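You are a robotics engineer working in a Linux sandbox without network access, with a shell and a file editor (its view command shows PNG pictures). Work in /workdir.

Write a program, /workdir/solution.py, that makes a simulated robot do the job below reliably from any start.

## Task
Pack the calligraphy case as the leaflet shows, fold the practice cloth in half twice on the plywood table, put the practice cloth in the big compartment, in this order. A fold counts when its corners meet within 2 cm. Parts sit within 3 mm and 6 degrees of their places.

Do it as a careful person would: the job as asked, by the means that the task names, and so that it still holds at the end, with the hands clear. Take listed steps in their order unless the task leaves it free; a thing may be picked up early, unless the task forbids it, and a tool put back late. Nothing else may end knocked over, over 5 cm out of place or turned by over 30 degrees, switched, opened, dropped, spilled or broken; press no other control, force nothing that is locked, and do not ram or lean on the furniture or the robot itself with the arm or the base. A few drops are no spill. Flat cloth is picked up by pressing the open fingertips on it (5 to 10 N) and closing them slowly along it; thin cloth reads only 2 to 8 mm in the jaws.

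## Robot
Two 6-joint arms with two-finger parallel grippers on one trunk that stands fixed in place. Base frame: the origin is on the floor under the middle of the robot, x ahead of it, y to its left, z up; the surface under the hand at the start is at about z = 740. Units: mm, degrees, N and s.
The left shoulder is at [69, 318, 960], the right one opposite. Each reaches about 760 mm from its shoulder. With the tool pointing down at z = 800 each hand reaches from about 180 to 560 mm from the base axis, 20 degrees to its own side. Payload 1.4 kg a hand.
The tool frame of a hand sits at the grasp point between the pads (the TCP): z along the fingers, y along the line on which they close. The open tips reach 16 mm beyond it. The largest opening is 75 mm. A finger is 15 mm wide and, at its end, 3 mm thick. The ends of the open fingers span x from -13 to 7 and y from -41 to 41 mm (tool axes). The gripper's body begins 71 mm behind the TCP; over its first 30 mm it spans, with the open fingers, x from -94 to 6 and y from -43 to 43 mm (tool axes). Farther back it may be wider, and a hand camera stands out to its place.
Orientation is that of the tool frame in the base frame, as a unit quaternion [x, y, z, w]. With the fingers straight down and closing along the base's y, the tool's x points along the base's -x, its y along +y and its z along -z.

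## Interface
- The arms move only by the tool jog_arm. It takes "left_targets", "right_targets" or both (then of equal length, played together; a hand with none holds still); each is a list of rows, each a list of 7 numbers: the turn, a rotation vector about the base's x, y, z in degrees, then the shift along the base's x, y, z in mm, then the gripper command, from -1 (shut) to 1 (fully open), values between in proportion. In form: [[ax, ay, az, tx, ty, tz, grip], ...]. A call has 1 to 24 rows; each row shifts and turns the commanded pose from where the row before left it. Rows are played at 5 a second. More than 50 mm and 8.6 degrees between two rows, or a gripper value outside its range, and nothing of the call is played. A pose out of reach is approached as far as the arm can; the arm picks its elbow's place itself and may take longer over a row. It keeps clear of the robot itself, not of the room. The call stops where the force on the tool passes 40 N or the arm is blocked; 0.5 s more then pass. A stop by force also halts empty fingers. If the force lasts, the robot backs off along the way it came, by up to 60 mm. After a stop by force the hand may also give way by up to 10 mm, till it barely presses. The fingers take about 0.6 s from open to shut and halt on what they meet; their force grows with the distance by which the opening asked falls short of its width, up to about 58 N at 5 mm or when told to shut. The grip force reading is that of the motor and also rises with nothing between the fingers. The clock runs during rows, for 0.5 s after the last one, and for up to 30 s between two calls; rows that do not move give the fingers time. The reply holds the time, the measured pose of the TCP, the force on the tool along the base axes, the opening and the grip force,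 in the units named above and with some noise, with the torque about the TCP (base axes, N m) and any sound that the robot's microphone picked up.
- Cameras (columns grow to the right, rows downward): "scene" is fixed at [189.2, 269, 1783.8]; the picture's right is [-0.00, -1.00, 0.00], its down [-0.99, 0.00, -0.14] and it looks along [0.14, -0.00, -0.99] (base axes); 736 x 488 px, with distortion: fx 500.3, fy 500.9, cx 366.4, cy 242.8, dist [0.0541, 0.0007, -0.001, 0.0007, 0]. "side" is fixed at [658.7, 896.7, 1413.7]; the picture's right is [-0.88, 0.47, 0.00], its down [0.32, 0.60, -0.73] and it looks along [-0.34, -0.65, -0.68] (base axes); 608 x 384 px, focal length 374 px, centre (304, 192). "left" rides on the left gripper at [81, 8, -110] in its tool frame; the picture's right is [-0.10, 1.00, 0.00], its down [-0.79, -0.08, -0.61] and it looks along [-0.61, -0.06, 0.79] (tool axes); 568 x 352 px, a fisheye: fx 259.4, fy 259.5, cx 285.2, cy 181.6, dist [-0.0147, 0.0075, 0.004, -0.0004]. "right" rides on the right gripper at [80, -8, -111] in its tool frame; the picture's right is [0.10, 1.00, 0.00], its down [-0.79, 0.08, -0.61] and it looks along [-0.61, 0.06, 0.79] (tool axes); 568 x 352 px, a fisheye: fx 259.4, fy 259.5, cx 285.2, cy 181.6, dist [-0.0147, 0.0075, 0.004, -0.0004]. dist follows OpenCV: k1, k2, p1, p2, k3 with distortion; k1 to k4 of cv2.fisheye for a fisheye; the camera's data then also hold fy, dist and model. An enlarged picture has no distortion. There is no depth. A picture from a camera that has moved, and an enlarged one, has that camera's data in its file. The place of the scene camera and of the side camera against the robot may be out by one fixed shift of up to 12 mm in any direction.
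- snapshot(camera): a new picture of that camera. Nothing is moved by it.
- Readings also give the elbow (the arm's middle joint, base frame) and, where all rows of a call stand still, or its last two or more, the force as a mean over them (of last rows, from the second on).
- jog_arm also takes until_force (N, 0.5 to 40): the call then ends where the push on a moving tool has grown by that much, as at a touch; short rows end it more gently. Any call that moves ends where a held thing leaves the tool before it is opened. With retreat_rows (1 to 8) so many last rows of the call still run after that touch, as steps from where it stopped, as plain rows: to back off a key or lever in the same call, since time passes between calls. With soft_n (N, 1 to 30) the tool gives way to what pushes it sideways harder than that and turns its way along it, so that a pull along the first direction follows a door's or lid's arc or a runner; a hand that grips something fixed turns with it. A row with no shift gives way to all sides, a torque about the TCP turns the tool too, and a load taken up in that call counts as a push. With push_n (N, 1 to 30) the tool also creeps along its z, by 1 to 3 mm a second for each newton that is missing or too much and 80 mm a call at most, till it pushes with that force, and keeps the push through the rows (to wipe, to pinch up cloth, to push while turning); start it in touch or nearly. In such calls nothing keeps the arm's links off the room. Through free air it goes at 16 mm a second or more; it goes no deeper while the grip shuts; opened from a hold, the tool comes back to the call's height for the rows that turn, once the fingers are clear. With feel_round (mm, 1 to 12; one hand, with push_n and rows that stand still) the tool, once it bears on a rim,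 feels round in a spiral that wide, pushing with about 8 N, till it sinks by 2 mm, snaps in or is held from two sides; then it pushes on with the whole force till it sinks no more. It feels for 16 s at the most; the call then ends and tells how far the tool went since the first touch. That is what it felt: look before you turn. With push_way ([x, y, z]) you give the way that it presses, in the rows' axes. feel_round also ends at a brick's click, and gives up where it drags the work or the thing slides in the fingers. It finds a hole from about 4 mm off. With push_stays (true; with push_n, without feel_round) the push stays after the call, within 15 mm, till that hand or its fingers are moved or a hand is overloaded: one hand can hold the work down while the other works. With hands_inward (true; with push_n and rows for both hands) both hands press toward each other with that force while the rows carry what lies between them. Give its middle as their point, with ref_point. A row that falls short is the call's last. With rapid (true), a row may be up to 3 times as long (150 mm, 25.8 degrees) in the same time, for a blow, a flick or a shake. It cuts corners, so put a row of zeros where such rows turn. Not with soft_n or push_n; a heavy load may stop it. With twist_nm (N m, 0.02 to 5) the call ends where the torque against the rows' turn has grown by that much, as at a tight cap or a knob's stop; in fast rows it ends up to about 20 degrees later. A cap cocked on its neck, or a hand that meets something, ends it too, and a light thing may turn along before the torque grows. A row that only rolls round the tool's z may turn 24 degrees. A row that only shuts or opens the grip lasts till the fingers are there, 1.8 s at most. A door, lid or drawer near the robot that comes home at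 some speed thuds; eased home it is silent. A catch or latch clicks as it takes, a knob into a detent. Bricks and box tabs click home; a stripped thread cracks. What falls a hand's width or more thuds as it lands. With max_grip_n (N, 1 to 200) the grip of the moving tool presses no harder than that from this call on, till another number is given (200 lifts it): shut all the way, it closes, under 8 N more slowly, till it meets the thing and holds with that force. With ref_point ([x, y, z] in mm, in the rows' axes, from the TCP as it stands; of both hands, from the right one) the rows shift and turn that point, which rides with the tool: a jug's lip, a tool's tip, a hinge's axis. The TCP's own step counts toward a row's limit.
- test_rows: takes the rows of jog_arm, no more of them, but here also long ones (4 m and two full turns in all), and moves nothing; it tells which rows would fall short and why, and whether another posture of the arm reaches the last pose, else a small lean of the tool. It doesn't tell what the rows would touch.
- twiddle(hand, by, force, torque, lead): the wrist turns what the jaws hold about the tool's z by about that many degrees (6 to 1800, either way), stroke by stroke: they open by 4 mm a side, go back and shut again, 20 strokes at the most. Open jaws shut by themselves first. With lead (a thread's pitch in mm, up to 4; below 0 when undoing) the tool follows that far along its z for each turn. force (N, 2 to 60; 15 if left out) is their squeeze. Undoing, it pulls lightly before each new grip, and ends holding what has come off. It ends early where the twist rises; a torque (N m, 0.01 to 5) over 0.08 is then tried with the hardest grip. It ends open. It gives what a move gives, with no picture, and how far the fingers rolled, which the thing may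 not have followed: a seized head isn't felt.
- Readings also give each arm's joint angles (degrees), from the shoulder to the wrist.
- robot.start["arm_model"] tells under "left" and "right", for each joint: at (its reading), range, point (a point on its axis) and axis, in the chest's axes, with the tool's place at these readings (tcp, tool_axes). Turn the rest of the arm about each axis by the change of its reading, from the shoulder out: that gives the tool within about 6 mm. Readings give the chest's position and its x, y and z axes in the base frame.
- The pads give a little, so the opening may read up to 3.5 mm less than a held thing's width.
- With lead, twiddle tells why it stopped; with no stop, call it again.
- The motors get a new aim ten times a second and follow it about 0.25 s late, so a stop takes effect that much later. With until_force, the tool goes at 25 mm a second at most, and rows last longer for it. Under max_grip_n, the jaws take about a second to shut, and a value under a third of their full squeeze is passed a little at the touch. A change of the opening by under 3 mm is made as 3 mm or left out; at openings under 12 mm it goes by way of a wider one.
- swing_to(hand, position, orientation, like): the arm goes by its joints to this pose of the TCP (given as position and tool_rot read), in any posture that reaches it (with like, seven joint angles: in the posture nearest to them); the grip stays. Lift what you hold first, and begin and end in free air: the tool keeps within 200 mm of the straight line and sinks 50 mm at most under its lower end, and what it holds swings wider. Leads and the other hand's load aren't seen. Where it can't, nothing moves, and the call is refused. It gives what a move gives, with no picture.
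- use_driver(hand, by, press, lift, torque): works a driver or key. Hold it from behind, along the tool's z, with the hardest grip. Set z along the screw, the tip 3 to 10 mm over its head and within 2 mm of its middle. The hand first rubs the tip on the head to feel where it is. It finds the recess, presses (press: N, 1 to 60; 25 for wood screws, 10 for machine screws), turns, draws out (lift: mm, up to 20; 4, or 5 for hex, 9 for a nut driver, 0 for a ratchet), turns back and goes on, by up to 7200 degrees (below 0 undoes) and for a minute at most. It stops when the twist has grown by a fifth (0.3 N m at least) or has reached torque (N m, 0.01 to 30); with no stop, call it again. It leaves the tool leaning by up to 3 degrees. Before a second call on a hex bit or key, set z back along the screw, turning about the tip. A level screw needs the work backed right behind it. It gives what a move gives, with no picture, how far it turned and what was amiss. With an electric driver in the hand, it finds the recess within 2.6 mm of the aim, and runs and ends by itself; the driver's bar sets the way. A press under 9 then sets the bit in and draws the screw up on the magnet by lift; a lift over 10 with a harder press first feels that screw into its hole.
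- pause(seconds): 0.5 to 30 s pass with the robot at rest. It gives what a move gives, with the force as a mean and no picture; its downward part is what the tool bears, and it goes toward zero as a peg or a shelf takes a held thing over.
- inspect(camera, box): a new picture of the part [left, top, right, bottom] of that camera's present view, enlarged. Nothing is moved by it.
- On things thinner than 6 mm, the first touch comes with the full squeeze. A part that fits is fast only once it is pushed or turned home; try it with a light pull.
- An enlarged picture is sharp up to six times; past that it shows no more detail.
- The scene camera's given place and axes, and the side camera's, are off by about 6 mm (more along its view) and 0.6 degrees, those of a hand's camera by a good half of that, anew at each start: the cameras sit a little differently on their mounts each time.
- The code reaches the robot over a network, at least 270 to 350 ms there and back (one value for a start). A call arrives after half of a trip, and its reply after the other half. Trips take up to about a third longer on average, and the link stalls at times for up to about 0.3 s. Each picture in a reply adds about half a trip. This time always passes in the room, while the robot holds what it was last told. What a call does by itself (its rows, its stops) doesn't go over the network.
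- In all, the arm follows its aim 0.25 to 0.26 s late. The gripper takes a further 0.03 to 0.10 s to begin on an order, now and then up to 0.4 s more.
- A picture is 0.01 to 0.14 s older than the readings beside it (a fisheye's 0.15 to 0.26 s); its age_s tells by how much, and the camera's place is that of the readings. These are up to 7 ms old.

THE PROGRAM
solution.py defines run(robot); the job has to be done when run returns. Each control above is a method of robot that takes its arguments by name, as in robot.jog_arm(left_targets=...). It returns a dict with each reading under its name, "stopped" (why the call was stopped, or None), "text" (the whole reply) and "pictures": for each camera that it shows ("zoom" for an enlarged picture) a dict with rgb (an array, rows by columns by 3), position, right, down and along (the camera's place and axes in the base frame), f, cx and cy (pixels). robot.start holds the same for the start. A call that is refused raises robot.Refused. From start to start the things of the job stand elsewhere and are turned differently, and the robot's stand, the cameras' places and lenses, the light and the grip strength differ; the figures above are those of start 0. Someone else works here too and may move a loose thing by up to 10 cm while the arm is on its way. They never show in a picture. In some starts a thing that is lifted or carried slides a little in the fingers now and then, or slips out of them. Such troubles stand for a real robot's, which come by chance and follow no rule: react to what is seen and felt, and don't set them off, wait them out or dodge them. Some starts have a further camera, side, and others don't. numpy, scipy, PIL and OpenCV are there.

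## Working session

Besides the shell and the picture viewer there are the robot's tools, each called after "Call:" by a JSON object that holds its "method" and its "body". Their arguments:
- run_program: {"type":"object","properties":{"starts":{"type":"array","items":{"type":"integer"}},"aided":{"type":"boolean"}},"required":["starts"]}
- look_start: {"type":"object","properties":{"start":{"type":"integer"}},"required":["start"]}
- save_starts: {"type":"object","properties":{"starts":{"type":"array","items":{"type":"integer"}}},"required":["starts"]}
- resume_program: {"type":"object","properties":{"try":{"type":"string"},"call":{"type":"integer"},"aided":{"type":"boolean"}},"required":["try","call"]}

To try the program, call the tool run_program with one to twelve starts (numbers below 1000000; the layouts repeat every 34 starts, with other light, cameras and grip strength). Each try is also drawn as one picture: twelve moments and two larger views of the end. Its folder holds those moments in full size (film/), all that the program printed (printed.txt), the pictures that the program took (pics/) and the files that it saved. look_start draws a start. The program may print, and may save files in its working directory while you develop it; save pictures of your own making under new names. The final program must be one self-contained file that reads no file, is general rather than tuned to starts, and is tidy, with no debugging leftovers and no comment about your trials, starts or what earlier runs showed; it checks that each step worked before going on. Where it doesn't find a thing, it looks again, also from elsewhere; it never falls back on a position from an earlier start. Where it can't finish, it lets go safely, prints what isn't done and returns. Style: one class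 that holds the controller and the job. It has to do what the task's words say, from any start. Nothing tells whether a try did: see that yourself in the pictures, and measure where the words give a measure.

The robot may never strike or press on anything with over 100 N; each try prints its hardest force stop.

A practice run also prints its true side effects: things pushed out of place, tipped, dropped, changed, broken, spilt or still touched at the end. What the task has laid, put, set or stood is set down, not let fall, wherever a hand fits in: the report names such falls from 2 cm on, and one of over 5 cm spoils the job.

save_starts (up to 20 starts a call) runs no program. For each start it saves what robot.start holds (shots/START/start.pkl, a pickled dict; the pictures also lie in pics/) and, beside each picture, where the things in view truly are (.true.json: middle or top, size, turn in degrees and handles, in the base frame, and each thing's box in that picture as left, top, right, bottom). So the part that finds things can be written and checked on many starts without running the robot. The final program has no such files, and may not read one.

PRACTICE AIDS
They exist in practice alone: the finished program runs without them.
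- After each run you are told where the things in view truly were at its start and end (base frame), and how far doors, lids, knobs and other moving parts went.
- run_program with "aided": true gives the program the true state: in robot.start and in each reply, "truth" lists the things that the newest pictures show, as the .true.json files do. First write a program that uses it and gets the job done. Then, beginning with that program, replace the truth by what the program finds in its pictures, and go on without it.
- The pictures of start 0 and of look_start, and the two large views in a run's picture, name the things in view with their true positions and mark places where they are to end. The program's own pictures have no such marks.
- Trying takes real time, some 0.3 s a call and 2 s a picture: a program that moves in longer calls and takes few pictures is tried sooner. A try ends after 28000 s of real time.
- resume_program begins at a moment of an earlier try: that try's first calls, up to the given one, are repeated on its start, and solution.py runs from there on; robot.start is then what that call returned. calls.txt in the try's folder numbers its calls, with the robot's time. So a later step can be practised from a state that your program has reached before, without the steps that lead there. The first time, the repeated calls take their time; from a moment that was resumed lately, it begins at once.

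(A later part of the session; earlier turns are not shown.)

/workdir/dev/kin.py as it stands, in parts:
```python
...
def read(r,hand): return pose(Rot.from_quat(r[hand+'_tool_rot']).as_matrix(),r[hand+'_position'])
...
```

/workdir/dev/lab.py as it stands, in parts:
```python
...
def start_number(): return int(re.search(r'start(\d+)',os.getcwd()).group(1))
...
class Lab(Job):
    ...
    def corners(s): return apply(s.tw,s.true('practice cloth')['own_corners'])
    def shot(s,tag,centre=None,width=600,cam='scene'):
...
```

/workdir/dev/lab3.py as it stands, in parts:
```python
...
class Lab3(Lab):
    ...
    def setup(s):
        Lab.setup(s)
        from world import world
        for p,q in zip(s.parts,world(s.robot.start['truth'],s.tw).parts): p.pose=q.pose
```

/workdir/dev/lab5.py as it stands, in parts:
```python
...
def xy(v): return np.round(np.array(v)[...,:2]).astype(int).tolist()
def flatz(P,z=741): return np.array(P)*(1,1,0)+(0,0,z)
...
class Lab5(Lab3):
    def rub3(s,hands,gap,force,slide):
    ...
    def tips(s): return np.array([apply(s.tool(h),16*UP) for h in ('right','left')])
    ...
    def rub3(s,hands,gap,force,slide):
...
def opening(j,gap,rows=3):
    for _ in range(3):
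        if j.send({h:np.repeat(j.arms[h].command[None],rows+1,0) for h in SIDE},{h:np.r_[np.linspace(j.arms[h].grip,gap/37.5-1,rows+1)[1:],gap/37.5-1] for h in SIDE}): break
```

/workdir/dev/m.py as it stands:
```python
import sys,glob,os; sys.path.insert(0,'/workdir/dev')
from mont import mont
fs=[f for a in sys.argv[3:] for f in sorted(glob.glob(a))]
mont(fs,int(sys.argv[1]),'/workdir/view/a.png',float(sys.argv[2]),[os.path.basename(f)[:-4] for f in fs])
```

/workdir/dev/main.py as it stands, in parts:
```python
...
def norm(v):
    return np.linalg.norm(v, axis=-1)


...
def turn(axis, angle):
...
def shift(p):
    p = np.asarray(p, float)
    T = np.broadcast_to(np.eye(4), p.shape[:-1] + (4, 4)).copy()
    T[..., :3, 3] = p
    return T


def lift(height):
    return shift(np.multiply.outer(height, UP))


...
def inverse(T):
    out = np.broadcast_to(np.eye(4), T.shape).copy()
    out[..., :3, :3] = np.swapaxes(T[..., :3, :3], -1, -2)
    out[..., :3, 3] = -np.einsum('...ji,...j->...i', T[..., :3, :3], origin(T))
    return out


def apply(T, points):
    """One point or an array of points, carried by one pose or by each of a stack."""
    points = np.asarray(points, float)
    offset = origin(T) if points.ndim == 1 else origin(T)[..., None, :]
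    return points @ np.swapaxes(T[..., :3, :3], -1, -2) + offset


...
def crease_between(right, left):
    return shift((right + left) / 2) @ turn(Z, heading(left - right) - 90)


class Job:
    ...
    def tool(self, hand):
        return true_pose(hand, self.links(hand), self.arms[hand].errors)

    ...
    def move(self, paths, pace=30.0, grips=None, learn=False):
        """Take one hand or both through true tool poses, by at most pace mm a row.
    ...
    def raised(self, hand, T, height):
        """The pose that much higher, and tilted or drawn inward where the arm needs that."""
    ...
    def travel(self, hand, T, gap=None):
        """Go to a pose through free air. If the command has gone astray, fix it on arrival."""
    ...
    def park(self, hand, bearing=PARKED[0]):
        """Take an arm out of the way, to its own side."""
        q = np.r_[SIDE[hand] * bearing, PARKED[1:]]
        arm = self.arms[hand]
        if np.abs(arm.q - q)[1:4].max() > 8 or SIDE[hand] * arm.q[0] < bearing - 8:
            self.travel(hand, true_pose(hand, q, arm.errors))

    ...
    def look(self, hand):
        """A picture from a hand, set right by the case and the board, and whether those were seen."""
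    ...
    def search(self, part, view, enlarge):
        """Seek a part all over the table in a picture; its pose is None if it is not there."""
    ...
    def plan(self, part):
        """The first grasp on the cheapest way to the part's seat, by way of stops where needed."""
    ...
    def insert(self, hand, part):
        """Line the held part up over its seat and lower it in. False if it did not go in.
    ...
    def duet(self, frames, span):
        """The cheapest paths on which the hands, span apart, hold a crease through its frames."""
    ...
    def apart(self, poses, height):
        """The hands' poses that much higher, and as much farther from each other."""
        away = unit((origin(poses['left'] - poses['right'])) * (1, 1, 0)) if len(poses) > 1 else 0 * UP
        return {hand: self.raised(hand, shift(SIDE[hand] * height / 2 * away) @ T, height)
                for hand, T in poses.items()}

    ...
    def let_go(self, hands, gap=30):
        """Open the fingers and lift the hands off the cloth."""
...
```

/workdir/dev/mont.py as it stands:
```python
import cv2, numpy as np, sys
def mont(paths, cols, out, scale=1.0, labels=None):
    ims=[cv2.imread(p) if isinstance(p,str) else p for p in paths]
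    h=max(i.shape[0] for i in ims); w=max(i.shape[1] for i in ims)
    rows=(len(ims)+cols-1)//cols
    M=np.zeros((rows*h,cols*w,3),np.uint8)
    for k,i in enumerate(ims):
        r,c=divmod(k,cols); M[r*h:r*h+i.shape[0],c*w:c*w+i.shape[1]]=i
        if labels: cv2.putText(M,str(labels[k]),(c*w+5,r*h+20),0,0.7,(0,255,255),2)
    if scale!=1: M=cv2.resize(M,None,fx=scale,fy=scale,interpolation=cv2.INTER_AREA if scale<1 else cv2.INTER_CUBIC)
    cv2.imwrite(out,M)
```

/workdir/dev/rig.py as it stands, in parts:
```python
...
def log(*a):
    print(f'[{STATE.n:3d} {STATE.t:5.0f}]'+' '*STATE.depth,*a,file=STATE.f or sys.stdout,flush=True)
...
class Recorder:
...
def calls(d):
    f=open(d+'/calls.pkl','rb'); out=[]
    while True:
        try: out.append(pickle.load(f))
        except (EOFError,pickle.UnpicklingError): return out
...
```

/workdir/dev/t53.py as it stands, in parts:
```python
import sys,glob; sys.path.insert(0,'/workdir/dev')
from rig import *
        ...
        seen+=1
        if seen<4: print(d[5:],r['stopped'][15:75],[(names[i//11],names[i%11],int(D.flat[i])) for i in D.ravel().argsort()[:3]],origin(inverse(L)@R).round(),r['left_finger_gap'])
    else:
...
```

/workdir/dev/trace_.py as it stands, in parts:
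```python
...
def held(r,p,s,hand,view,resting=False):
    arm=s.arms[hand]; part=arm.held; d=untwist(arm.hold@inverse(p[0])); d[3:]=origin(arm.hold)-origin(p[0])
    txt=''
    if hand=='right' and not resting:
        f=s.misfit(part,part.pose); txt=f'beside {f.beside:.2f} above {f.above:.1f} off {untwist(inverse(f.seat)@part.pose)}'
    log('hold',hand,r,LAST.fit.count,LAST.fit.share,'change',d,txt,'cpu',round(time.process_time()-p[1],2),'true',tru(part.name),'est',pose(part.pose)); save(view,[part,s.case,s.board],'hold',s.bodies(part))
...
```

Call:
{"method": "run_program", "body": {"starts": [3,37,71,105], "aided": true}}

```text
start 3: the program ran to its end; ended at 605 s after 339 calls; force stops 1, the hardest at 40 N; side effects: cal cloth is still touched; picture: runs/026_start3/film.png
truly, at the start (base frame, mm): beige writing brush middle [413.0, 528.0, 764.0], turned -90.0 degrees; brass paperweight middle [498.0, 610.0, 749.0], turned -85.0 degrees; brown writing brush middle [413.0, 488.0, 764.0], turned -90.0 degrees; brass paperweight middle [529.0, 567.0, 758.0], turned -81.0 degrees; ink stone middle [238.0, 375.0, 758.0], turned -5.0 degrees; black ink bottle middle [486.0, 443.0, 782.0], turned -90.0 degrees; stone seal middle [558.0, 520.0, 777.0], turned 13.0 degrees; seal paste pot middle [512.0, 383.0, 760.0], turned 121.0 degrees; ink stone cover middle [408.0, 405.0, 757.0], turned -90.0 degrees; paste pot cover middle [548.0, 467.0, 763.0], turned -90.0 degrees; practice cloth middle [414.0, 170.0, 741.0], its own corners [[240.0, 314.0, 741.0], [237.0, 40.0, 741.0], [580.0, 32.0, 741.0], [583.0, 305.0, 741.0]], 100% lying open; plywood table top [598.0, 155.0, 740.0], turned 90.0 degrees; big compartment top [398.0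, -95.0, 744.0], turned -90.0 degrees; calligraphy case middle [398.0, -190.0, 753.0], turned -90.0 degrees; calligraphy parts board middle [413.0, 475.0, 750.0], turned -90.0 degrees
truly, at the end (base frame, mm): beige writing brush middle [413.0, 528.0, 764.0], turned -90.0 degrees; brass paperweight middle [498.0, 610.0, 749.0], turned -85.0 degrees; brown writing brush middle [413.0, 488.0, 764.0], turned -90.0 degrees; brass paperweight middle [529.0, 567.0, 758.0], turned -81.0 degrees; ink stone middle [238.0, 375.0, 758.0], turned -5.0 degrees; black ink bottle middle [486.0, 443.0, 782.0], turned -90.0 degrees; stone seal middle [558.0, 520.0, 777.0], turned 13.0 degrees; seal paste pot middle [512.0, 383.0, 760.0], turned 121.0 degrees; ink stone cover middle [408.0, 405.0, 757.0], turned -90.0 degrees; paste pot cover middle [548.0, 467.0, 763.0], turned -90.0 degrees; practice cloth middle [428.0, 161.0, 749.0], its own corners [[459.0, 298.0, 752.0], [453.0, 54.0, 742.0], [318.0, 38.0, 741.0], [479.0, 256.0, 741.0]], 42% lying open; plywood table top [598.0, 155.0, 740.0], turned 90.0 degrees; big compartment top [398.0, -95.0, 744.0], turned -90.0 degrees; calligraphy parts board middle [413.0, 475.0, 750.0], turned -90.0 degrees; calligraphy leaflet middle [735.0, 167.0, 873.0], turned -84.0 degrees; calligraphy case middle [398.0, -190.0, 753.0], turned -90.0 degrees
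FAILED RuntimeError("a pose is out of the right arm's reach")

start 37: the program ran to its end; ended at 494 s after 262 calls; force stops 0; side effects: cal cloth is still touched; picture: runs/026_start37/film.png
truly, at the start (base frame, mm): beige writing brush middle [413.0, 528.0, 764.0], turned -90.0 degrees; brass paperweight middle [498.0, 610.0, 749.0], turned -85.0 degrees; brown writing brush middle [413.0, 488.0, 764.0], turned -90.0 degrees; brass paperweight middle [529.0, 567.0, 758.0], turned -81.0 degrees; ink stone middle [238.0, 375.0, 758.0], turned -5.0 degrees; black ink bottle middle [486.0, 443.0, 782.0], turned -90.0 degrees; stone seal middle [558.0, 520.0, 777.0], turned 13.0 degrees; seal paste pot middle [512.0, 383.0, 760.0], turned 121.0 degrees; ink stone cover middle [408.0, 405.0, 757.0], turned -90.0 degrees; paste pot cover middle [548.0, 467.0, 763.0], turned -90.0 degrees; practice cloth middle [414.0, 170.0, 741.0], its own corners [[240.0, 314.0, 741.0], [237.0, 40.0, 741.0], [580.0, 32.0, 741.0], [583.0, 305.0, 741.0]], 100% lying open; plywood table top [598.0, 155.0, 740.0], turned 90.0 degrees; big compartment top [398.0, -95.0, 744.0], turned -90.0 degrees; calligraphy parts board middle [413.0, 475.0, 750.0], turned -90.0 degrees; calligraphy case middle [398.0, -190.0, 753.0], turned -90.0 degrees
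truly, at the end (base frame, mm): beige writing brush middle [413.0, 528.0, 764.0], turned -90.0 degrees; brass paperweight middle [498.0, 610.0, 749.0], turned -85.0 degrees; brown writing brush middle [413.0, 488.0, 764.0], turned -90.0 degrees; brass paperweight middle [529.0, 567.0, 758.0], turned -81.0 degrees; ink stone middle [238.0, 375.0, 758.0], turned -5.0 degrees; black ink bottle middle [486.0, 443.0, 782.0], turned -90.0 degrees; stone seal middle [558.0, 520.0, 777.0], turned 13.0 degrees; seal paste pot middle [512.0, 383.0, 760.0], turned 121.0 degrees; ink stone cover middle [408.0, 405.0, 757.0], turned -90.0 degrees; paste pot cover middle [548.0, 467.0, 763.0], turned -90.0 degrees; practice cloth middle [429.0, 178.0, 746.0], its own corners [[372.0, 314.0, 757.0], [377.0, 50.0, 774.0], [401.0, 70.0, 741.0], [481.0, 315.0, 746.0]], 45% lying open; plywood table top [598.0, 155.0, 740.0], turned 90.0 degrees; big compartment top [398.0, -95.0, 744.0], turned -90.0 degrees; calligraphy parts board middle [413.0, 475.0, 750.0], turned -90.0 degrees; calligraphy leaflet middle [735.0, 167.0, 873.0], turned -84.0 degrees; calligraphy case middle [398.0, -190.0, 753.0], turned -90.0 degrees
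FAILED RuntimeError("a pose is out of the right arm's reach")

start 71: the program ran to its end; ended at 297 s after 158 calls; force stops 0; side effects: none; picture: runs/026_start71/film.png
truly, at the start (base frame, mm): beige writing brush middle [413.0, 528.0, 764.0], turned -90.0 degrees; brass paperweight middle [498.0, 610.0, 749.0], turned -85.0 degrees; brown writing brush middle [413.0, 488.0, 764.0], turned -90.0 degrees; brass paperweight middle [529.0, 567.0, 758.0], turned -81.0 degrees; ink stone middle [238.0, 375.0, 758.0], turned -5.0 degrees; black ink bottle middle [486.0, 443.0, 782.0], turned -90.0 degrees; stone seal middle [558.0, 520.0, 777.0], turned 13.0 degrees; seal paste pot middle [512.0, 383.0, 760.0], turned 121.0 degrees; ink stone cover middle [408.0, 405.0, 757.0], turned -90.0 degrees; paste pot cover middle [548.0, 467.0, 763.0], turned -90.0 degrees; practice cloth middle [414.0, 169.0, 741.0], its own corners [[240.0, 314.0, 741.0], [237.0, 40.0, 741.0], [580.0, 32.0, 741.0], [583.0, 305.0, 741.0]], 100% lying open; plywood table top [598.0, 155.0, 740.0], turned 90.0 degrees; big compartment top [398.0, -95.0, 744.0], turned -90.0 degrees; calligraphy parts board middle [413.0, 475.0, 750.0], turned -90.0 degrees; calligraphy case middle [398.0, -190.0, 753.0], turned -90.0 degrees
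truly, at the end (base frame, mm): beige writing brush middle [413.0, 528.0, 764.0], turned -90.0 degrees; brass paperweight middle [498.0, 610.0, 749.0], turned -85.0 degrees; brown writing brush middle [413.0, 488.0, 764.0], turned -90.0 degrees; brass paperweight middle [529.0, 567.0, 758.0], turned -81.0 degrees; ink stone middle [238.0, 375.0, 758.0], turned -5.0 degrees; black ink bottle middle [486.0, 443.0, 782.0], turned -90.0 degrees; stone seal middle [558.0, 520.0, 777.0], turned 13.0 degrees; seal paste pot middle [512.0, 383.0, 760.0], turned 121.0 degrees; ink stone cover middle [408.0, 405.0, 757.0], turned -90.0 degrees; paste pot cover middle [548.0, 467.0, 763.0], turned -90.0 degrees; practice cloth middle [370.0, 145.0, 744.0], its own corners [[387.0, 304.0, 741.0], [411.0, 41.0, 743.0], [461.0, -1.0, 757.0], [512.0, 221.0, 741.0]], 58% lying open; plywood table top [598.0, 155.0, 740.0], turned 90.0 degrees; big compartment top [398.0, -95.0, 744.0], turned -90.0 degrees; calligraphy parts board middle [413.0, 475.0, 750.0], turned -90.0 degrees; calligraphy leaflet middle [735.0, 166.0, 873.0], turned -84.0 degrees; calligraphy case middle [398.0, -190.0, 753.0], turned -90.0 degrees
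FAILED RuntimeError("a pose is out of the right arm's reach")

start 105: the program ran to its end; ended at 127 s after 79 calls; force stops 0; side effects: cal cloth is still touched; picture: runs/026_start105/film.png
truly, at the start (base frame, mm): beige writing brush middle [413.0, 528.0, 764.0], turned -90.0 degrees; brass paperweight middle [498.0, 610.0, 749.0], turned -85.0 degrees; brown writing brush middle [413.0, 488.0, 764.0], turned -90.0 degrees; brass paperweight middle [529.0, 567.0, 758.0], turned -81.0 degrees; ink stone middle [238.0, 375.0, 758.0], turned -5.0 degrees; black ink bottle middle [486.0, 443.0, 782.0], turned -90.0 degrees; stone seal middle [558.0, 520.0, 777.0], turned 13.0 degrees; seal paste pot middle [512.0, 383.0, 760.0], turned 121.0 degrees; ink stone cover middle [408.0, 405.0, 757.0], turned -90.0 degrees; paste pot cover middle [548.0, 467.0, 763.0], turned -90.0 degrees; practice cloth middle [414.0, 169.0, 741.0], its own corners [[240.0, 314.0, 741.0], [237.0, 40.0, 741.0], [580.0, 32.0, 741.0], [583.0, 305.0, 741.0]], 100% lying open; plywood table top [598.0, 155.0, 740.0], turned 90.0 degrees; big compartment top [398.0, -95.0, 744.0], turned -90.0 degrees; calligraphy parts board middle [413.0, 475.0, 750.0], turned -90.0 degrees; calligraphy case middle [398.0, -190.0, 753.0], turned -90.0 degrees
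truly, at the end (base frame, mm): beige writing brush middle [413.0, 528.0, 764.0], turned -90.0 degrees; brass paperweight middle [498.0, 610.0, 749.0], turned -85.0 degrees; brown writing brush middle [413.0, 488.0, 764.0], turned -90.0 degrees; brass paperweight middle [529.0, 567.0, 758.0], turned -81.0 degrees; ink stone middle [238.0, 375.0, 758.0], turned -5.0 degrees; black ink bottle middle [486.0, 443.0, 782.0], turned -90.0 degrees; stone seal middle [558.0, 520.0, 777.0], turned 13.0 degrees; seal paste pot middle [512.0, 383.0, 760.0], turned 121.0 degrees; ink stone cover middle [408.0, 405.0, 757.0], turned -90.0 degrees; paste pot cover middle [548.0, 467.0, 763.0], turned -90.0 degrees; practice cloth middle [456.0, 167.0, 744.0], its own corners [[467.0, 313.0, 745.0], [448.0, 47.0, 745.0], [539.0, 26.0, 741.0], [548.0, 299.0, 741.0]], 54% lying open; plywood table top [598.0, 155.0, 740.0], turned 90.0 degrees; big compartment top [398.0, -95.0, 744.0], turned -90.0 degrees; calligraphy parts board middle [413.0, 475.0, 750.0], turned -90.0 degrees; calligraphy leaflet middle [735.0, 166.0, 873.0], turned -84.0 degrees; calligraphy case middle [398.0, -190.0, 753.0], turned -90.0 degrees
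FAILED RuntimeError("a pose is out of the right arm's reach")
```

```bash
cd /workdir; for k in 3 37 71 105; do grep -E "GRAB|CYCLE|STOP jog" runs/026_start$k/log.txt | sed -E 's/tips shut.*//; s/STOP jog.*/STOP/' | cut -c13-200 | awk '/CYCLE/{print s $0; s=""; next}{sub(/GRAB k[0-9] [0-9]+ [0-9]+ 7 gaps /,""); s=s $0}END{print s}'; echo; done; grep PRESS runs/026_start3/log.txt | head -4; python dev/m.py 8 0.35 'runs/026_start3/x*top*' 'runs/026_start37/x*top*' 'runs/026_start71/x*top*' 'runs/026_start105/x*top*' 
```

```text
[2.9, 0.0] STOP[2.3, 2.3] CYCLE 0 pin 46 8 rel 0 6 40 0 held [[-17, -10], [-10, 11]] open [[-32, -10], [-9, 13]] free [[-11, -17], [-13, 11]] z [746.0, 746.0] far [[282, -160], [309, 112]]
[3.2, 2.0] CYCLE 1 pin 42 8 rel 0 18 60 0 held [[-83, -12], [-84, 14]] open [[-83, -13], [-86, 13]] free [[-83, -13], [-86, 14]] z [741.0, 741.0] far [[100, -177], [227, 59]]
[0.0, 0.0] [0.0, 0.0] [0.0, 0.0] CYCLE 2 pin 46 8 rel 25 10 36 0 held [[-95, -13], [-92, 14]] open [[-95, -13], [-92, 14]] free [[-95, -13], [-92, 14]] z [741.0, 741.0] far [[100, -177], [227, 59]]
[2.0, 1.7] CYCLE 3 pin 36 5 rel 0 10 30 50 held [[-12, -6], [-3, 11]] open [[-25, -3], [-23, 4]] free [[23, -4], [-7, 5]] z [763.0, 757.0] far [[105, -177], [228, 53]]
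[2.3, 2.0] CYCLE 4 pin 48 8 rel 0 18 60 0 held [[-24, -4], [-114, -27]] open [[-26, -4], [-117, -26]] free [[-25, -5], [-117, -26]] z [751.0, 744.0] far [[86, -133], [247, 83]]
STOP[1.3, 0.0] [1.6, 0.0] [1.3, 0.0] CYCLE 5 pin 46 8 rel 40 14 36 0 held [[-109, -24], [-62, -22]] open [[-109, -24], [-62, -22]] free [[-109, -24], [-62, -22]] z [748.0, 745.0] far [[86, -137], [247, 81]]
STOP[2.6, 0.8] 

STOP[0.0, 2.4] [2.2, 2.2] CYCLE 0 pin 46 8 rel 25 10 36 0 held [[-13, -4], [-14, 9]] open [[-25, -4], [-11, 13]] free [[-24, -4], [-8, 13]] z [745.0, 749.0] far [[314, -133], [302, 140]]
[1.8, 0.0] STOP[2.5, 2.9] CYCLE 1 pin 46 8 rel 0 10 30 50 held [[-78, -9], [-80, 15]] open [[-78, -9], [-81, 15]] free [[-74, -12], [-81, 15]] z [743.0, 744.0] far [[274, -137], [269, 136]]
STOP[2.2, 1.9] CYCLE 2 pin 48 8 rel 0 18 60 0 held [[-88, -13], [-104, 12]] open [[-89, -12], [-104, 12]] free [[-89, -13], [-104, 12]] z [746.0, 748.0] far [[177, -134], [188, 138]]
STOP[0.0, 1.9] STOPSTOP[1.9, 1.9] CYCLE 3 pin 46 8 rel 40 14 36 0 held [[-70, -23], [-81, 6]] open [[-71, -22], [-81, 7]] free [[-72, -22], [-81, 7]] z [743.0, 743.0] far [[154, -131], [176, 139]]
[2.1, 0.0] STOP[2.5, 3.6] 

[2.3, 2.3] CYCLE 0 pin 48 8 rel 0 18 60 0 held [[-13, -11], [-5, 12]] open [[-9, -11], [-8, 9]] free [[-9, -11], [-8, 9]] z [745.0, 743.0] far [[321, -136], [315, 135]]
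STOP[2.9, 2.0] CYCLE 1 pin 48 8 rel 40 14 36 0 held [[-79, -13], [-78, 9]] open [[-79, -13], [-78, 9]] free [[-79, -13], [-78, 9]] z [742.0, 741.0] far [[154, -176], [268, 55]]
[2.0, 0.0] [2.3, 0.0] [2.6, 0.0] 

STOP[1.8, 0.0] STOP[1.8, 2.4] 

[ 45    74] PRESS z [744.4 742.9] [743.5 742.7] [743.7 742.5] roll [np.float64(-0.2), np.float64(-0.4)]
[ 64   103] PRESS z [744.7 742.9] [743.8 742.5] [744.  742.2] roll [np.float64(-0.2), np.float64(0.3)]
[ 93   164] PRESS z [745.1 744.8] [743.6 742.8] [743.5 742.8] roll [np.float64(0.6), np.float64(-1.9)]
[121   214] PRESS z [742.4 742.8] [741.  741.2] [740.8 740.8] roll [np.float64(0.3), np.float64(-0.2)]
```

View /workdir/view/a.png

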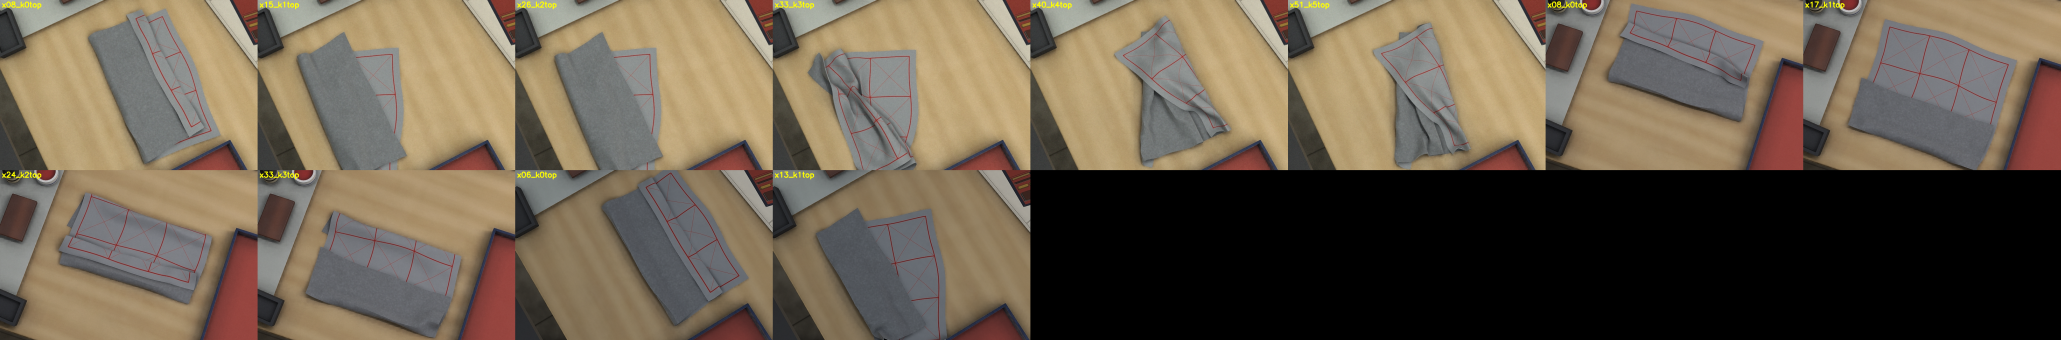

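```bash
cd /workdir; ls runs/026_start71 runs/026_start37 | grep k0 | tr '\n' ' '; python - <<'E'
import cv2,numpy as np,glob
fs=sorted(glob.glob('runs/026_start37/x*k0*'))[:8]
ims=[]
for f in fs:
    im=cv2.imread(f)[60:260,165:405]; im=cv2.resize(im,None,fx=2,fy=2,interpolation=cv2.INTER_CUBIC); im=np.clip(im*1.4,0,255).astype(np.uint8); cv2.putText(im,f.split('/')[-1][:-4],(4,16),0,.55,(0,255,255),1); ims.append(im)
cv2.imwrite('view/a.png',np.vstack([np.hstack(ims[:4]),np.hstack(ims[4:8])]))
E
```

```text
x00_k0up_left.png x01_k0up_right.png x02_k0up_left.png x03_k0up_right.png x04_k0down_left.png x05_k0down_right.png x06_k0open_left.png x07_k0open_right.png x08_k0top.png x00_k0up_left.png x01_k0up_right.png x02_k0down_left.png x03_k0down_right.png x04_k0open_left.png x05_k0open_right.png x06_k0top.png 
```

View /workdir/view/a.png

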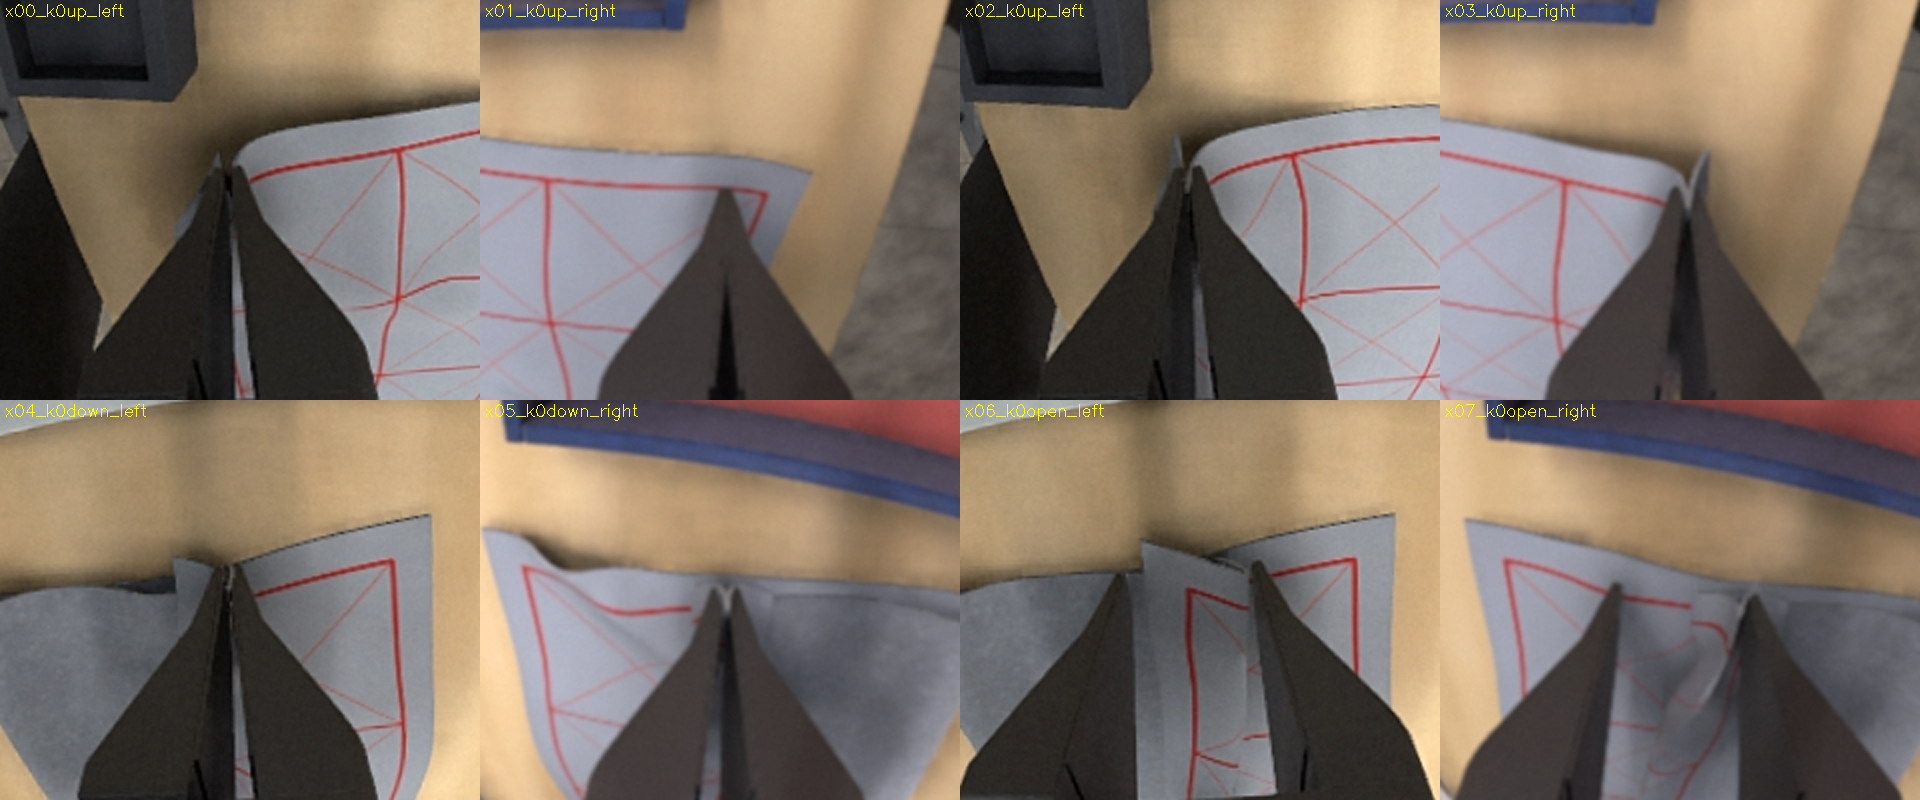

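```bash
cd /workdir; python - <<'E'
import sys,re; sys.path.insert(0,'dev')
from rig import *
for k in (3,37,71,105):
  d=f'runs/026_start{k}'; C=[c for c in calls(d) if isinstance(c[2],dict)]; L=open(d+'/log.txt').read().split('\n'); n=0
  for i,l in enumerate(L):
    if 'PRESS' in l:
        n+=1
        if n>4: break
        c=int(l[1:4]); g=[x for x in L[i:] if 'GRAB' in x][0]
        seq=[(r['right_finger_gap'],r['left_finger_gap'],(r['stopped'] or '')[11:26],round(r['right_contact_force'][2]),round(r['left_contact_force'][2])) for _,_,r in C[c-3:c+1]]
        print(k,re.sub(r'np.float64','',l[19:]),re.search(r'GRAB (.*?\])',g).group(1),re.search(r'corners up (.*?\]\s*, .*?\])',g).group(1),seq)
E
```

```text
3  [744.4 742.9] [743.5 742.7] [743.7 742.5] roll [(-0.2), (-0.4)] k0 42 8 7 gaps [2.9, 0.0] [[-13, 127, 0], [25, -139, 5] [(42.0, 42.0, '', 3, 3), (42.0, 41.9, '', 5, 8), (42.0, 41.9, '', 11, 13), (2.9, 0.0, '', 11, 12)]
3  [744.7 742.9] [743.8 742.5] [744.  742.2] roll [(-0.2), (0.3)] k0 46 8 7 gaps [2.3, 2.3] [[31, 140, 9], [18, -128, 6] [(45.8, 45.9, '', 5, 9), (45.8, 45.9, '', 9, 12), (5.1, 5.3, 'row 10 (left ha', 1, 2), (2.3, 2.3, '', 11, 13)]
3  [745.1 744.8] [743.6 742.8] [743.5 742.8] roll [(0.6), (-1.9)] k1 42 8 7 gaps [3.2, 2.0] [[38, 138, 14], [41, -133, 14] [(40.3, 43.0, '', 2, 4), (40.3, 40.0, '', 5, 3), (40.3, 40.0, '', 9, 10), (5.7, 2.0, '', 10, 10)]
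3  [742.4 742.8] [741.  741.2] [740.8 740.8] roll [(0.3), (-0.2)] k2 36 5 7 gaps [0.0, 0.0] [[0, 137, 0], [0, -137, 0] [(36.1, 35.9, '', 3, 4), (36.0, 35.9, '', 2, 2), (36.0, 35.8, '', 10, 10), (0.0, 0.0, '', 9, 11)]
37  [743.9 742.7] [743.1 742.5] [742.9 742.7] roll [(-0.5), (0.0)] k0 36 5 7 gaps [0.0, 2.4] [[27, 131, 23], [-8, -125, 0] [(36.0, 35.9, '', 4, 8), (36.0, 36.0, '', 10, 10), (9.2, 10.7, 'row 8 (left han', 1, 3), (0.0, 7.0, '', 10, 14)]
37  [744.2 743. ] [743.4 742.4] [742.9 742.4] roll [(-0.3), (-0.1)] k0 46 8 7 gaps [2.2, 2.2] [[30, 126, 8], [25, -140, 4] [(46.0, 46.4, '', 4, 2), (46.0, 46.4, '', 3, 10), (46.0, 46.4, '', 9, 13), (2.2, 2.2, '', 11, 13)]
37  [746.7 744.9] [744.5 743.4] [744.3 743.1] roll [(-0.0), (2.4)] k1 36 5 7 gaps [1.8, 0.0] [[35, 128, 2], [59, -143, 2] [(36.3, 36.1, '', 3, 2), (36.1, 36.1, '', 3, 3), (36.1, 36.1, '', 9, 9), (1.9, 0.0, '', 11, 9)]
37  [746.3 744.5] [744.6 743.1] [744.4 742.7] roll [(-0.1), (-0.3)] k1 46 8 7 gaps [2.5, 2.9] [[51, 140, 12], [35, -130, 10] [(45.8, 46.0, '', 4, 5), (45.8, 46.0, '', 10, 9), (28.5, 28.3, 'row 6 (left han', 2, 2), (2.5, 2.9, '', 10, 12)]
71  [744.3 742.9] [743.3 742.5] [743.4 742.7] roll [(0.1), (0.0)] k0 48 8 7 gaps [2.3, 2.3] [[30, 134, 9], [25, -139, 4] [(48.1, 48.1, '', 3, 3), (48.1, 47.8, '', 6, 8), (47.8, 48.1, '', 10, 11), (2.3, 2.3, '', 9, 12)]
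71  [746.3 744.4] [744.3 742.4] [744.  742.1] roll [(-0.4), (0.2)] k1 48 8 7 gaps [2.9, 2.0] [[36, 134, 16], [49, -134, 16] [(48.4, 48.1, '', 2, 2), (48.1, 48.1, '', 10, 9), (5.2, 5.8, 'row 11 (left ha', 3, 3), (2.9, 2.0, '', 12, 10)]
71  [743.4 741.9] [742.5 740.6] [742.5 740.5] roll [(1.5), (0.0)] k2 38 12 7 gaps [2.0, 0.0] [[2, 134, 0], [16, -127, 6] [(38.6, 38.9, '', 3, 3), (35.7, 38.9, '', 3, 2), (38.3, 38.9, '', 11, 10), (2.0, 0.0, '', 11, 13)]
71  [743.8 741.8] [742.3 740.4] [742.2 740.1] roll [(2.1), (0.2)] k2 46 8 7 gaps [2.3, 0.0] [[0, 132, 0], [12, -133, 8] [(46.1, 46.1, '', 2, 3), (46.1, 46.1, '', 6, 3), (45.8, 45.8, '', 10, 9), (2.3, 0.0, '', 11, 13)]
105  [744.  742.3] [742.9 741.7] [742.8 741.6] roll [(-0.4), (0.4)] k0 38 12 7 gaps [1.8, 0.0] [[-10, 121, 0], [17, -141, 8] [(38.1, 37.8, '', 3, 6), (38.1, 38.1, '', 9, 10), (15.0, 15.7, 'row 7 (left han', 2, 4), (1.8, 0.0, '', 10, 11)]
105  [743.8 742.4] [743.1 741.6] [742.8 741.6] roll [(-0.2), (-0.1)] k0 46 8 7 gaps [1.8, 2.4] [[29, 147, 8], [16, -118, 9] [(45.8, 45.8, '', 5, 6), (45.8, 45.8, '', 10, 11), (5.2, 5.6, 'row 10 (left ha', 1, 2), (1.8, 2.4, '', 9, 12)]
```

```bash
cd /workdir
cat > solution.py <<'E'
import sys; sys.path.insert(0,'/workdir/dev')
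from lab5 import *
class L6(Lab5):
    def grab2(s,tag,A,span,gap,flap,force,frames,roll,rise):
        F=A@shift((flap+gap/2,0,0)); plan=s.duet(np.array([F,*frames]),span)
        if not np.isfinite(plan.cost): raise RuntimeError('no plan '+tag)
        P={h:np.array(p) for h,p in plan.paths.items()}; poses={h:lift(gap/2*np.sin(np.radians(roll)))@F@turn(Y,-roll)@inverse(F)@P[h][0] for h in P}
        for h,T in s.apart(poses,80).items(): s.travel(h,T,gap); s.look(h)
        s.move({h:[s.raised(h,T,35),lift(18)@T,lift(8)@T] for h,T in poses.items()},10,learn=True); s.move(poses,4)
        s.rub3(poses,7 if rise else 0,force,0); C=s.c(tag+' shut')
        if rise:
            for h in P: s.shot(tag+'nearly_'+h,cam=h)
            s.move({h:lift(rise)@s.tool(h) for h in P},4); opening(s,0,2)
        s.move({h:[lift(2)@s.tool(h),P[h][1]] for h in P},8); U=s.c(tag+' up')
        log('GRAB',tag,(gap,flap,roll,rise),[s.arms[h].gap for h in('right','left')],'shut x',apply(inverse(A),C)[:,0].round().astype(int).tolist())
        return P
def run(robot):
    j=L6(Recorder(robot)); STATE.job=j
    try: work(j)
    except Exception as e: log(traceback.format_exc()); print('FAILED',repr(e)[:100])
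def work(j):
    j.setup(); v=start_number()//34%4; j.c('flat'); C=j.corners(); E=shift((245,C[:2,1].mean(),741)); held=[1,0]
    PIN=[(48,8,2.5,0),(48,6,0,10),(48,8,5,0),(48,4,0,14),(36,8,3,0),(48,8,0,0)]
    for k in range(6):
        gap,flap,roll,rise=PIN[(k+[0,1,3,4][v])%6]; tag=f'k{k}'
        for attempt in range(3):
            C=j.corners(); A=crease_between(*flatz(C[held])); span=min(244,norm(C[held[0]]-C[held[1]])-30); hang=315; x=125
            fr=[A@shift((35,0,25+rise)),A@shift((60,0,160)),E@shift((20,0,345)),E@shift((0,0,335)),E@shift((100,0,hang-94)),E@shift((240,0,hang-236)),E@shift((x+50,0,58)),E@shift((x-3,0,20+rise)),E@shift((x+3+rise*.7,0,7+rise*.3))]
            P=j.grab2(tag,A,span,gap,flap,7,fr,roll,rise)
            if min(a.gap for a in j.arms.values())>.4: break
            j.move({h:lift(5)@P[h][0] for h in P},8); j.let_go(SIDE,40); j.c('again'); gap,flap,roll,rise=52,8,0,0
        other=[2,3] if held==[1,0] else [1,0]
        j.move({h:P[h][2:4] for h in P},20); j.robot.pause(seconds=1); G=j.c('hang'); t=j.tips(); lengths=(t[:,2]-G[other,2]).round().tolist(); flaps=(t[:,2]-G[held,2]).round().tolist()
        j.move({h:P[h][4:7] for h in P},14); L=j.c(tag+' laid')
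        j.move({h:P[h][7:] for h in P},8); D=j.c(tag+' down'); t=j.tips(); I=inverse(E)
        for h in P: j.shot(tag+'down_'+h,cam=h)
        opening(j,30); O=j.c(tag+' open')
        poses={h:j.tool(h) for h in SIDE}; clear=j.apart(poses,80); j.move({h:[j.raised(h,T,40),clear[h]] for h,T in poses.items()},12); F=j.c(tag+' free')
        f=lambda Q:xy(apply(I,Q[held])-apply(I,t))
        log('CYCLE',k,'length',lengths,'flap',flaps,'held',f(D),'free',f(F),'laid',xy(apply(I,L[other])),'end',xy(apply(I,F[other])))
        for h in SIDE: j.park(h,50)
        j.shot(tag+'top',apply(E,(130,0,0)),400); held=other
E
```

```text
(no output)
```

Call:
{"method": "run_program", "body": {"starts": [3,37,71,105], "aided": true}}

```text
start 3: the program ran to its end; ended at 319 s after 150 calls; force stops 0; side effects: none; picture: runs/027_start3/film.png
truly, at the start (base frame, mm): beige writing brush middle [413.0, 528.0, 764.0], turned -90.0 degrees; brass paperweight middle [498.0, 610.0, 749.0], turned -85.0 degrees; brown writing brush middle [413.0, 488.0, 764.0], turned -90.0 degrees; brass paperweight middle [529.0, 567.0, 758.0], turned -81.0 degrees; ink stone middle [238.0, 375.0, 758.0], turned -5.0 degrees; black ink bottle middle [486.0, 443.0, 782.0], turned -90.0 degrees; stone seal middle [558.0, 520.0, 777.0], turned 13.0 degrees; seal paste pot middle [512.0, 383.0, 760.0], turned 121.0 degrees; ink stone cover middle [408.0, 405.0, 757.0], turned -90.0 degrees; paste pot cover middle [548.0, 467.0, 763.0], turned -90.0 degrees; practice cloth middle [414.0, 170.0, 741.0], its own corners [[240.0, 314.0, 741.0], [237.0, 40.0, 741.0], [580.0, 32.0, 741.0], [583.0, 305.0, 741.0]], 100% lying open; plywood table top [598.0, 155.0, 740.0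], turned 90.0 degrees; big compartment top [398.0, -95.0, 744.0], turned -90.0 degrees; calligraphy case middle [398.0, -190.0, 753.0], turned -90.0 degrees; calligraphy parts board middle [413.0, 475.0, 750.0], turned -90.0 degrees
truly, at the end (base frame, mm): beige writing brush middle [413.0, 528.0, 764.0], turned -90.0 degrees; brass paperweight middle [498.0, 610.0, 749.0], turned -85.0 degrees; brown writing brush middle [413.0, 488.0, 764.0], turned -90.0 degrees; brass paperweight middle [529.0, 567.0, 758.0], turned -81.0 degrees; ink stone middle [238.0, 375.0, 758.0], turned -5.0 degrees; black ink bottle middle [486.0, 443.0, 782.0], turned -90.0 degrees; stone seal middle [558.0, 520.0, 777.0], turned 13.0 degrees; seal paste pot middle [512.0, 383.0, 760.0], turned 121.0 degrees; ink stone cover middle [408.0, 405.0, 757.0], turned -90.0 degrees; paste pot cover middle [548.0, 467.0, 763.0], turned -90.0 degrees; practice cloth middle [417.0, 184.0, 750.0], its own corners [[434.0, 315.0, 742.0], [437.0, 46.0, 741.0], [455.0, 137.0, 741.0], [380.0, 287.0, 752.0]], 35% lying open; plywood table top [598.0, 155.0, 740.0], turned 90.0 degrees; big compartment top [398.0, -95.0, 744.0], turned -90.0 degrees; letter rail middle [371.0, -602.0, 759.0], turned -90.0 degrees; blue letter tile middle [438.0, -539.0, 780.0], turned -90.0 degrees; orange letter tile middle [438.0, -581.0, 780.0], turned -90.0 degrees
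FAILED RuntimeError('no plan k3')

start 37: the program ran to its end; ended at 234 s after 119 calls; force stops 0; side effects: none; picture: runs/027_start37/film.png
truly, at the start (base frame, mm): beige writing brush middle [413.0, 528.0, 764.0], turned -90.0 degrees; brass paperweight middle [498.0, 610.0, 749.0], turned -85.0 degrees; brown writing brush middle [413.0, 488.0, 764.0], turned -90.0 degrees; brass paperweight middle [529.0, 567.0, 758.0], turned -81.0 degrees; ink stone middle [238.0, 375.0, 758.0], turned -5.0 degrees; black ink bottle middle [486.0, 443.0, 782.0], turned -90.0 degrees; stone seal middle [558.0, 520.0, 777.0], turned 13.0 degrees; seal paste pot middle [512.0, 383.0, 760.0], turned 121.0 degrees; ink stone cover middle [408.0, 405.0, 757.0], turned -90.0 degrees; paste pot cover middle [548.0, 467.0, 763.0], turned -90.0 degrees; practice cloth middle [414.0, 170.0, 741.0], its own corners [[240.0, 314.0, 741.0], [237.0, 40.0, 741.0], [580.0, 32.0, 741.0], [583.0, 305.0, 741.0]], 100% lying open; plywood table top [598.0, 155.0, 740.0], turned 90.0 degrees; big compartment top [398.0, -95.0, 744.0], turned -90.0 degrees; calligraphy parts board middle [413.0, 475.0, 750.0], turned -90.0 degrees; calligraphy case middle [398.0, -190.0, 753.0], turned -90.0 degrees
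truly, at the end (base frame, mm): beige writing brush middle [413.0, 528.0, 764.0], turned -90.0 degrees; brass paperweight middle [498.0, 610.0, 749.0], turned -85.0 degrees; brown writing brush middle [413.0, 488.0, 764.0], turned -90.0 degrees; brass paperweight middle [529.0, 567.0, 758.0], turned -81.0 degrees; ink stone middle [238.0, 375.0, 758.0], turned -5.0 degrees; black ink bottle middle [486.0, 443.0, 782.0], turned -90.0 degrees; stone seal middle [558.0, 520.0, 777.0], turned 13.0 degrees; seal paste pot middle [512.0, 383.0, 760.0], turned 121.0 degrees; ink stone cover middle [408.0, 405.0, 757.0], turned -90.0 degrees; paste pot cover middle [548.0, 467.0, 763.0], turned -90.0 degrees; practice cloth middle [410.0, 205.0, 749.0], its own corners [[335.0, 330.0, 744.0], [424.0, 213.0, 741.0], [411.0, 46.0, 741.0], [425.0, 309.0, 741.0]], 39% lying open; plywood table top [598.0, 155.0, 740.0], turned 90.0 degrees; big compartment top [398.0, -95.0, 744.0], turned -90.0 degrees; letter rail middle [371.0, -602.0, 759.0], turned -90.0 degrees; blue letter tile middle [438.0, -539.0, 780.0], turned -90.0 degrees; orange letter tile middle [438.0, -581.0, 780.0], turned -90.0 degrees
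FAILED RuntimeError('no plan k2')

start 71: the program ran to its end; ended at 633 s after 285 calls; force stops 0; side effects: none; picture: runs/027_start71/film.png
truly, at the start (base frame, mm): beige writing brush middle [413.0, 528.0, 764.0], turned -90.0 degrees; brass paperweight middle [498.0, 610.0, 749.0], turned -85.0 degrees; brown writing brush middle [413.0, 488.0, 764.0], turned -90.0 degrees; brass paperweight middle [529.0, 567.0, 758.0], turned -81.0 degrees; ink stone middle [238.0, 375.0, 758.0], turned -5.0 degrees; black ink bottle middle [486.0, 443.0, 782.0], turned -90.0 degrees; stone seal middle [558.0, 520.0, 777.0], turned 13.0 degrees; seal paste pot middle [512.0, 383.0, 760.0], turned 121.0 degrees; ink stone cover middle [408.0, 405.0, 757.0], turned -90.0 degrees; paste pot cover middle [548.0, 467.0, 763.0], turned -90.0 degrees; practice cloth middle [414.0, 169.0, 741.0], its own corners [[240.0, 314.0, 741.0], [237.0, 40.0, 741.0], [580.0, 32.0, 741.0], [583.0, 305.0, 741.0]], 100% lying open; plywood table top [598.0, 155.0, 740.0], turned 90.0 degrees; big compartment top [398.0, -95.0, 744.0], turned -90.0 degrees; calligraphy parts board middle [413.0, 475.0, 750.0], turned -90.0 degrees; calligraphy case middle [398.0, -190.0, 753.0], turned -90.0 degrees
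truly, at the end (base frame, mm): beige writing brush middle [413.0, 528.0, 764.0], turned -90.0 degrees; brass paperweight middle [498.0, 610.0, 749.0], turned -85.0 degrees; brown writing brush middle [413.0, 488.0, 764.0], turned -90.0 degrees; brass paperweight middle [529.0, 567.0, 758.0], turned -81.0 degrees; ink stone middle [238.0, 375.0, 758.0], turned -5.0 degrees; black ink bottle middle [486.0, 443.0, 782.0], turned -90.0 degrees; stone seal middle [558.0, 520.0, 777.0], turned 13.0 degrees; seal paste pot middle [512.0, 383.0, 760.0], turned 121.0 degrees; ink stone cover middle [408.0, 405.0, 757.0], turned -90.0 degrees; paste pot cover middle [548.0, 467.0, 763.0], turned -90.0 degrees; practice cloth middle [429.0, 181.0, 749.0], its own corners [[431.0, 320.0, 741.0], [425.0, 51.0, 741.0], [466.0, 59.0, 741.0], [454.0, 317.0, 741.0]], 32% lying open; plywood table top [598.0, 155.0, 740.0], turned 90.0 degrees; big compartment top [398.0, -95.0, 744.0], turned -90.0 degrees; letter rail middle [371.0, -602.0, 759.0], turned -90.0 degrees; blue letter tile middle [438.0, -539.0, 780.0], turned -90.0 degrees; orange letter tile middle [438.0, -581.0, 780.0], turned -90.0 degrees

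start 105: the program ran to its end; ended at 309 s after 144 calls; force stops 0; side effects: none; picture: runs/027_start105/film.png
truly, at the start (base frame, mm): beige writing brush middle [413.0, 528.0, 764.0], turned -90.0 degrees; brass paperweight middle [498.0, 610.0, 749.0], turned -85.0 degrees; brown writing brush middle [413.0, 488.0, 764.0], turned -90.0 degrees; brass paperweight middle [529.0, 567.0, 758.0], turned -81.0 degrees; ink stone middle [238.0, 375.0, 758.0], turned -5.0 degrees; black ink bottle middle [486.0, 443.0, 782.0], turned -90.0 degrees; stone seal middle [558.0, 520.0, 777.0], turned 13.0 degrees; seal paste pot middle [512.0, 383.0, 760.0], turned 121.0 degrees; ink stone cover middle [408.0, 405.0, 757.0], turned -90.0 degrees; paste pot cover middle [548.0, 467.0, 763.0], turned -90.0 degrees; practice cloth middle [414.0, 169.0, 741.0], its own corners [[240.0, 314.0, 741.0], [237.0, 40.0, 741.0], [580.0, 32.0, 741.0], [583.0, 305.0, 741.0]], 100% lying open; plywood table top [598.0, 155.0, 740.0], turned 90.0 degrees; big compartment top [398.0, -95.0, 744.0], turned -90.0 degrees; calligraphy parts board middle [413.0, 475.0, 750.0], turned -90.0 degrees; calligraphy case middle [398.0, -190.0, 753.0], turned -90.0 degrees
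truly, at the end (base frame, mm): beige writing brush middle [413.0, 528.0, 764.0], turned -90.0 degrees; brass paperweight middle [498.0, 610.0, 749.0], turned -85.0 degrees; brown writing brush middle [413.0, 488.0, 764.0], turned -90.0 degrees; brass paperweight middle [529.0, 567.0, 758.0], turned -81.0 degrees; ink stone middle [238.0, 375.0, 758.0], turned -5.0 degrees; black ink bottle middle [486.0, 443.0, 782.0], turned -90.0 degrees; stone seal middle [558.0, 520.0, 777.0], turned 13.0 degrees; seal paste pot middle [512.0, 383.0, 760.0], turned 121.0 degrees; ink stone cover middle [408.0, 405.0, 757.0], turned -90.0 degrees; paste pot cover middle [548.0, 467.0, 763.0], turned -90.0 degrees; practice cloth middle [413.0, 183.0, 751.0], its own corners [[339.0, 307.0, 741.0], [336.0, 46.0, 741.0], [436.0, 180.0, 741.0], [359.0, 279.0, 743.0]], 36% lying open; plywood table top [598.0, 155.0, 740.0], turned 90.0 degrees; big compartment top [398.0, -95.0, 744.0], turned -90.0 degrees; letter rail middle [371.0, -602.0, 759.0], turned -90.0 degrees; blue letter tile middle [438.0, -539.0, 780.0], turned -90.0 degrees; orange letter tile middle [438.0, -581.0, 780.0], turned -90.0 degrees
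FAILED RuntimeError('no plan k3')
```

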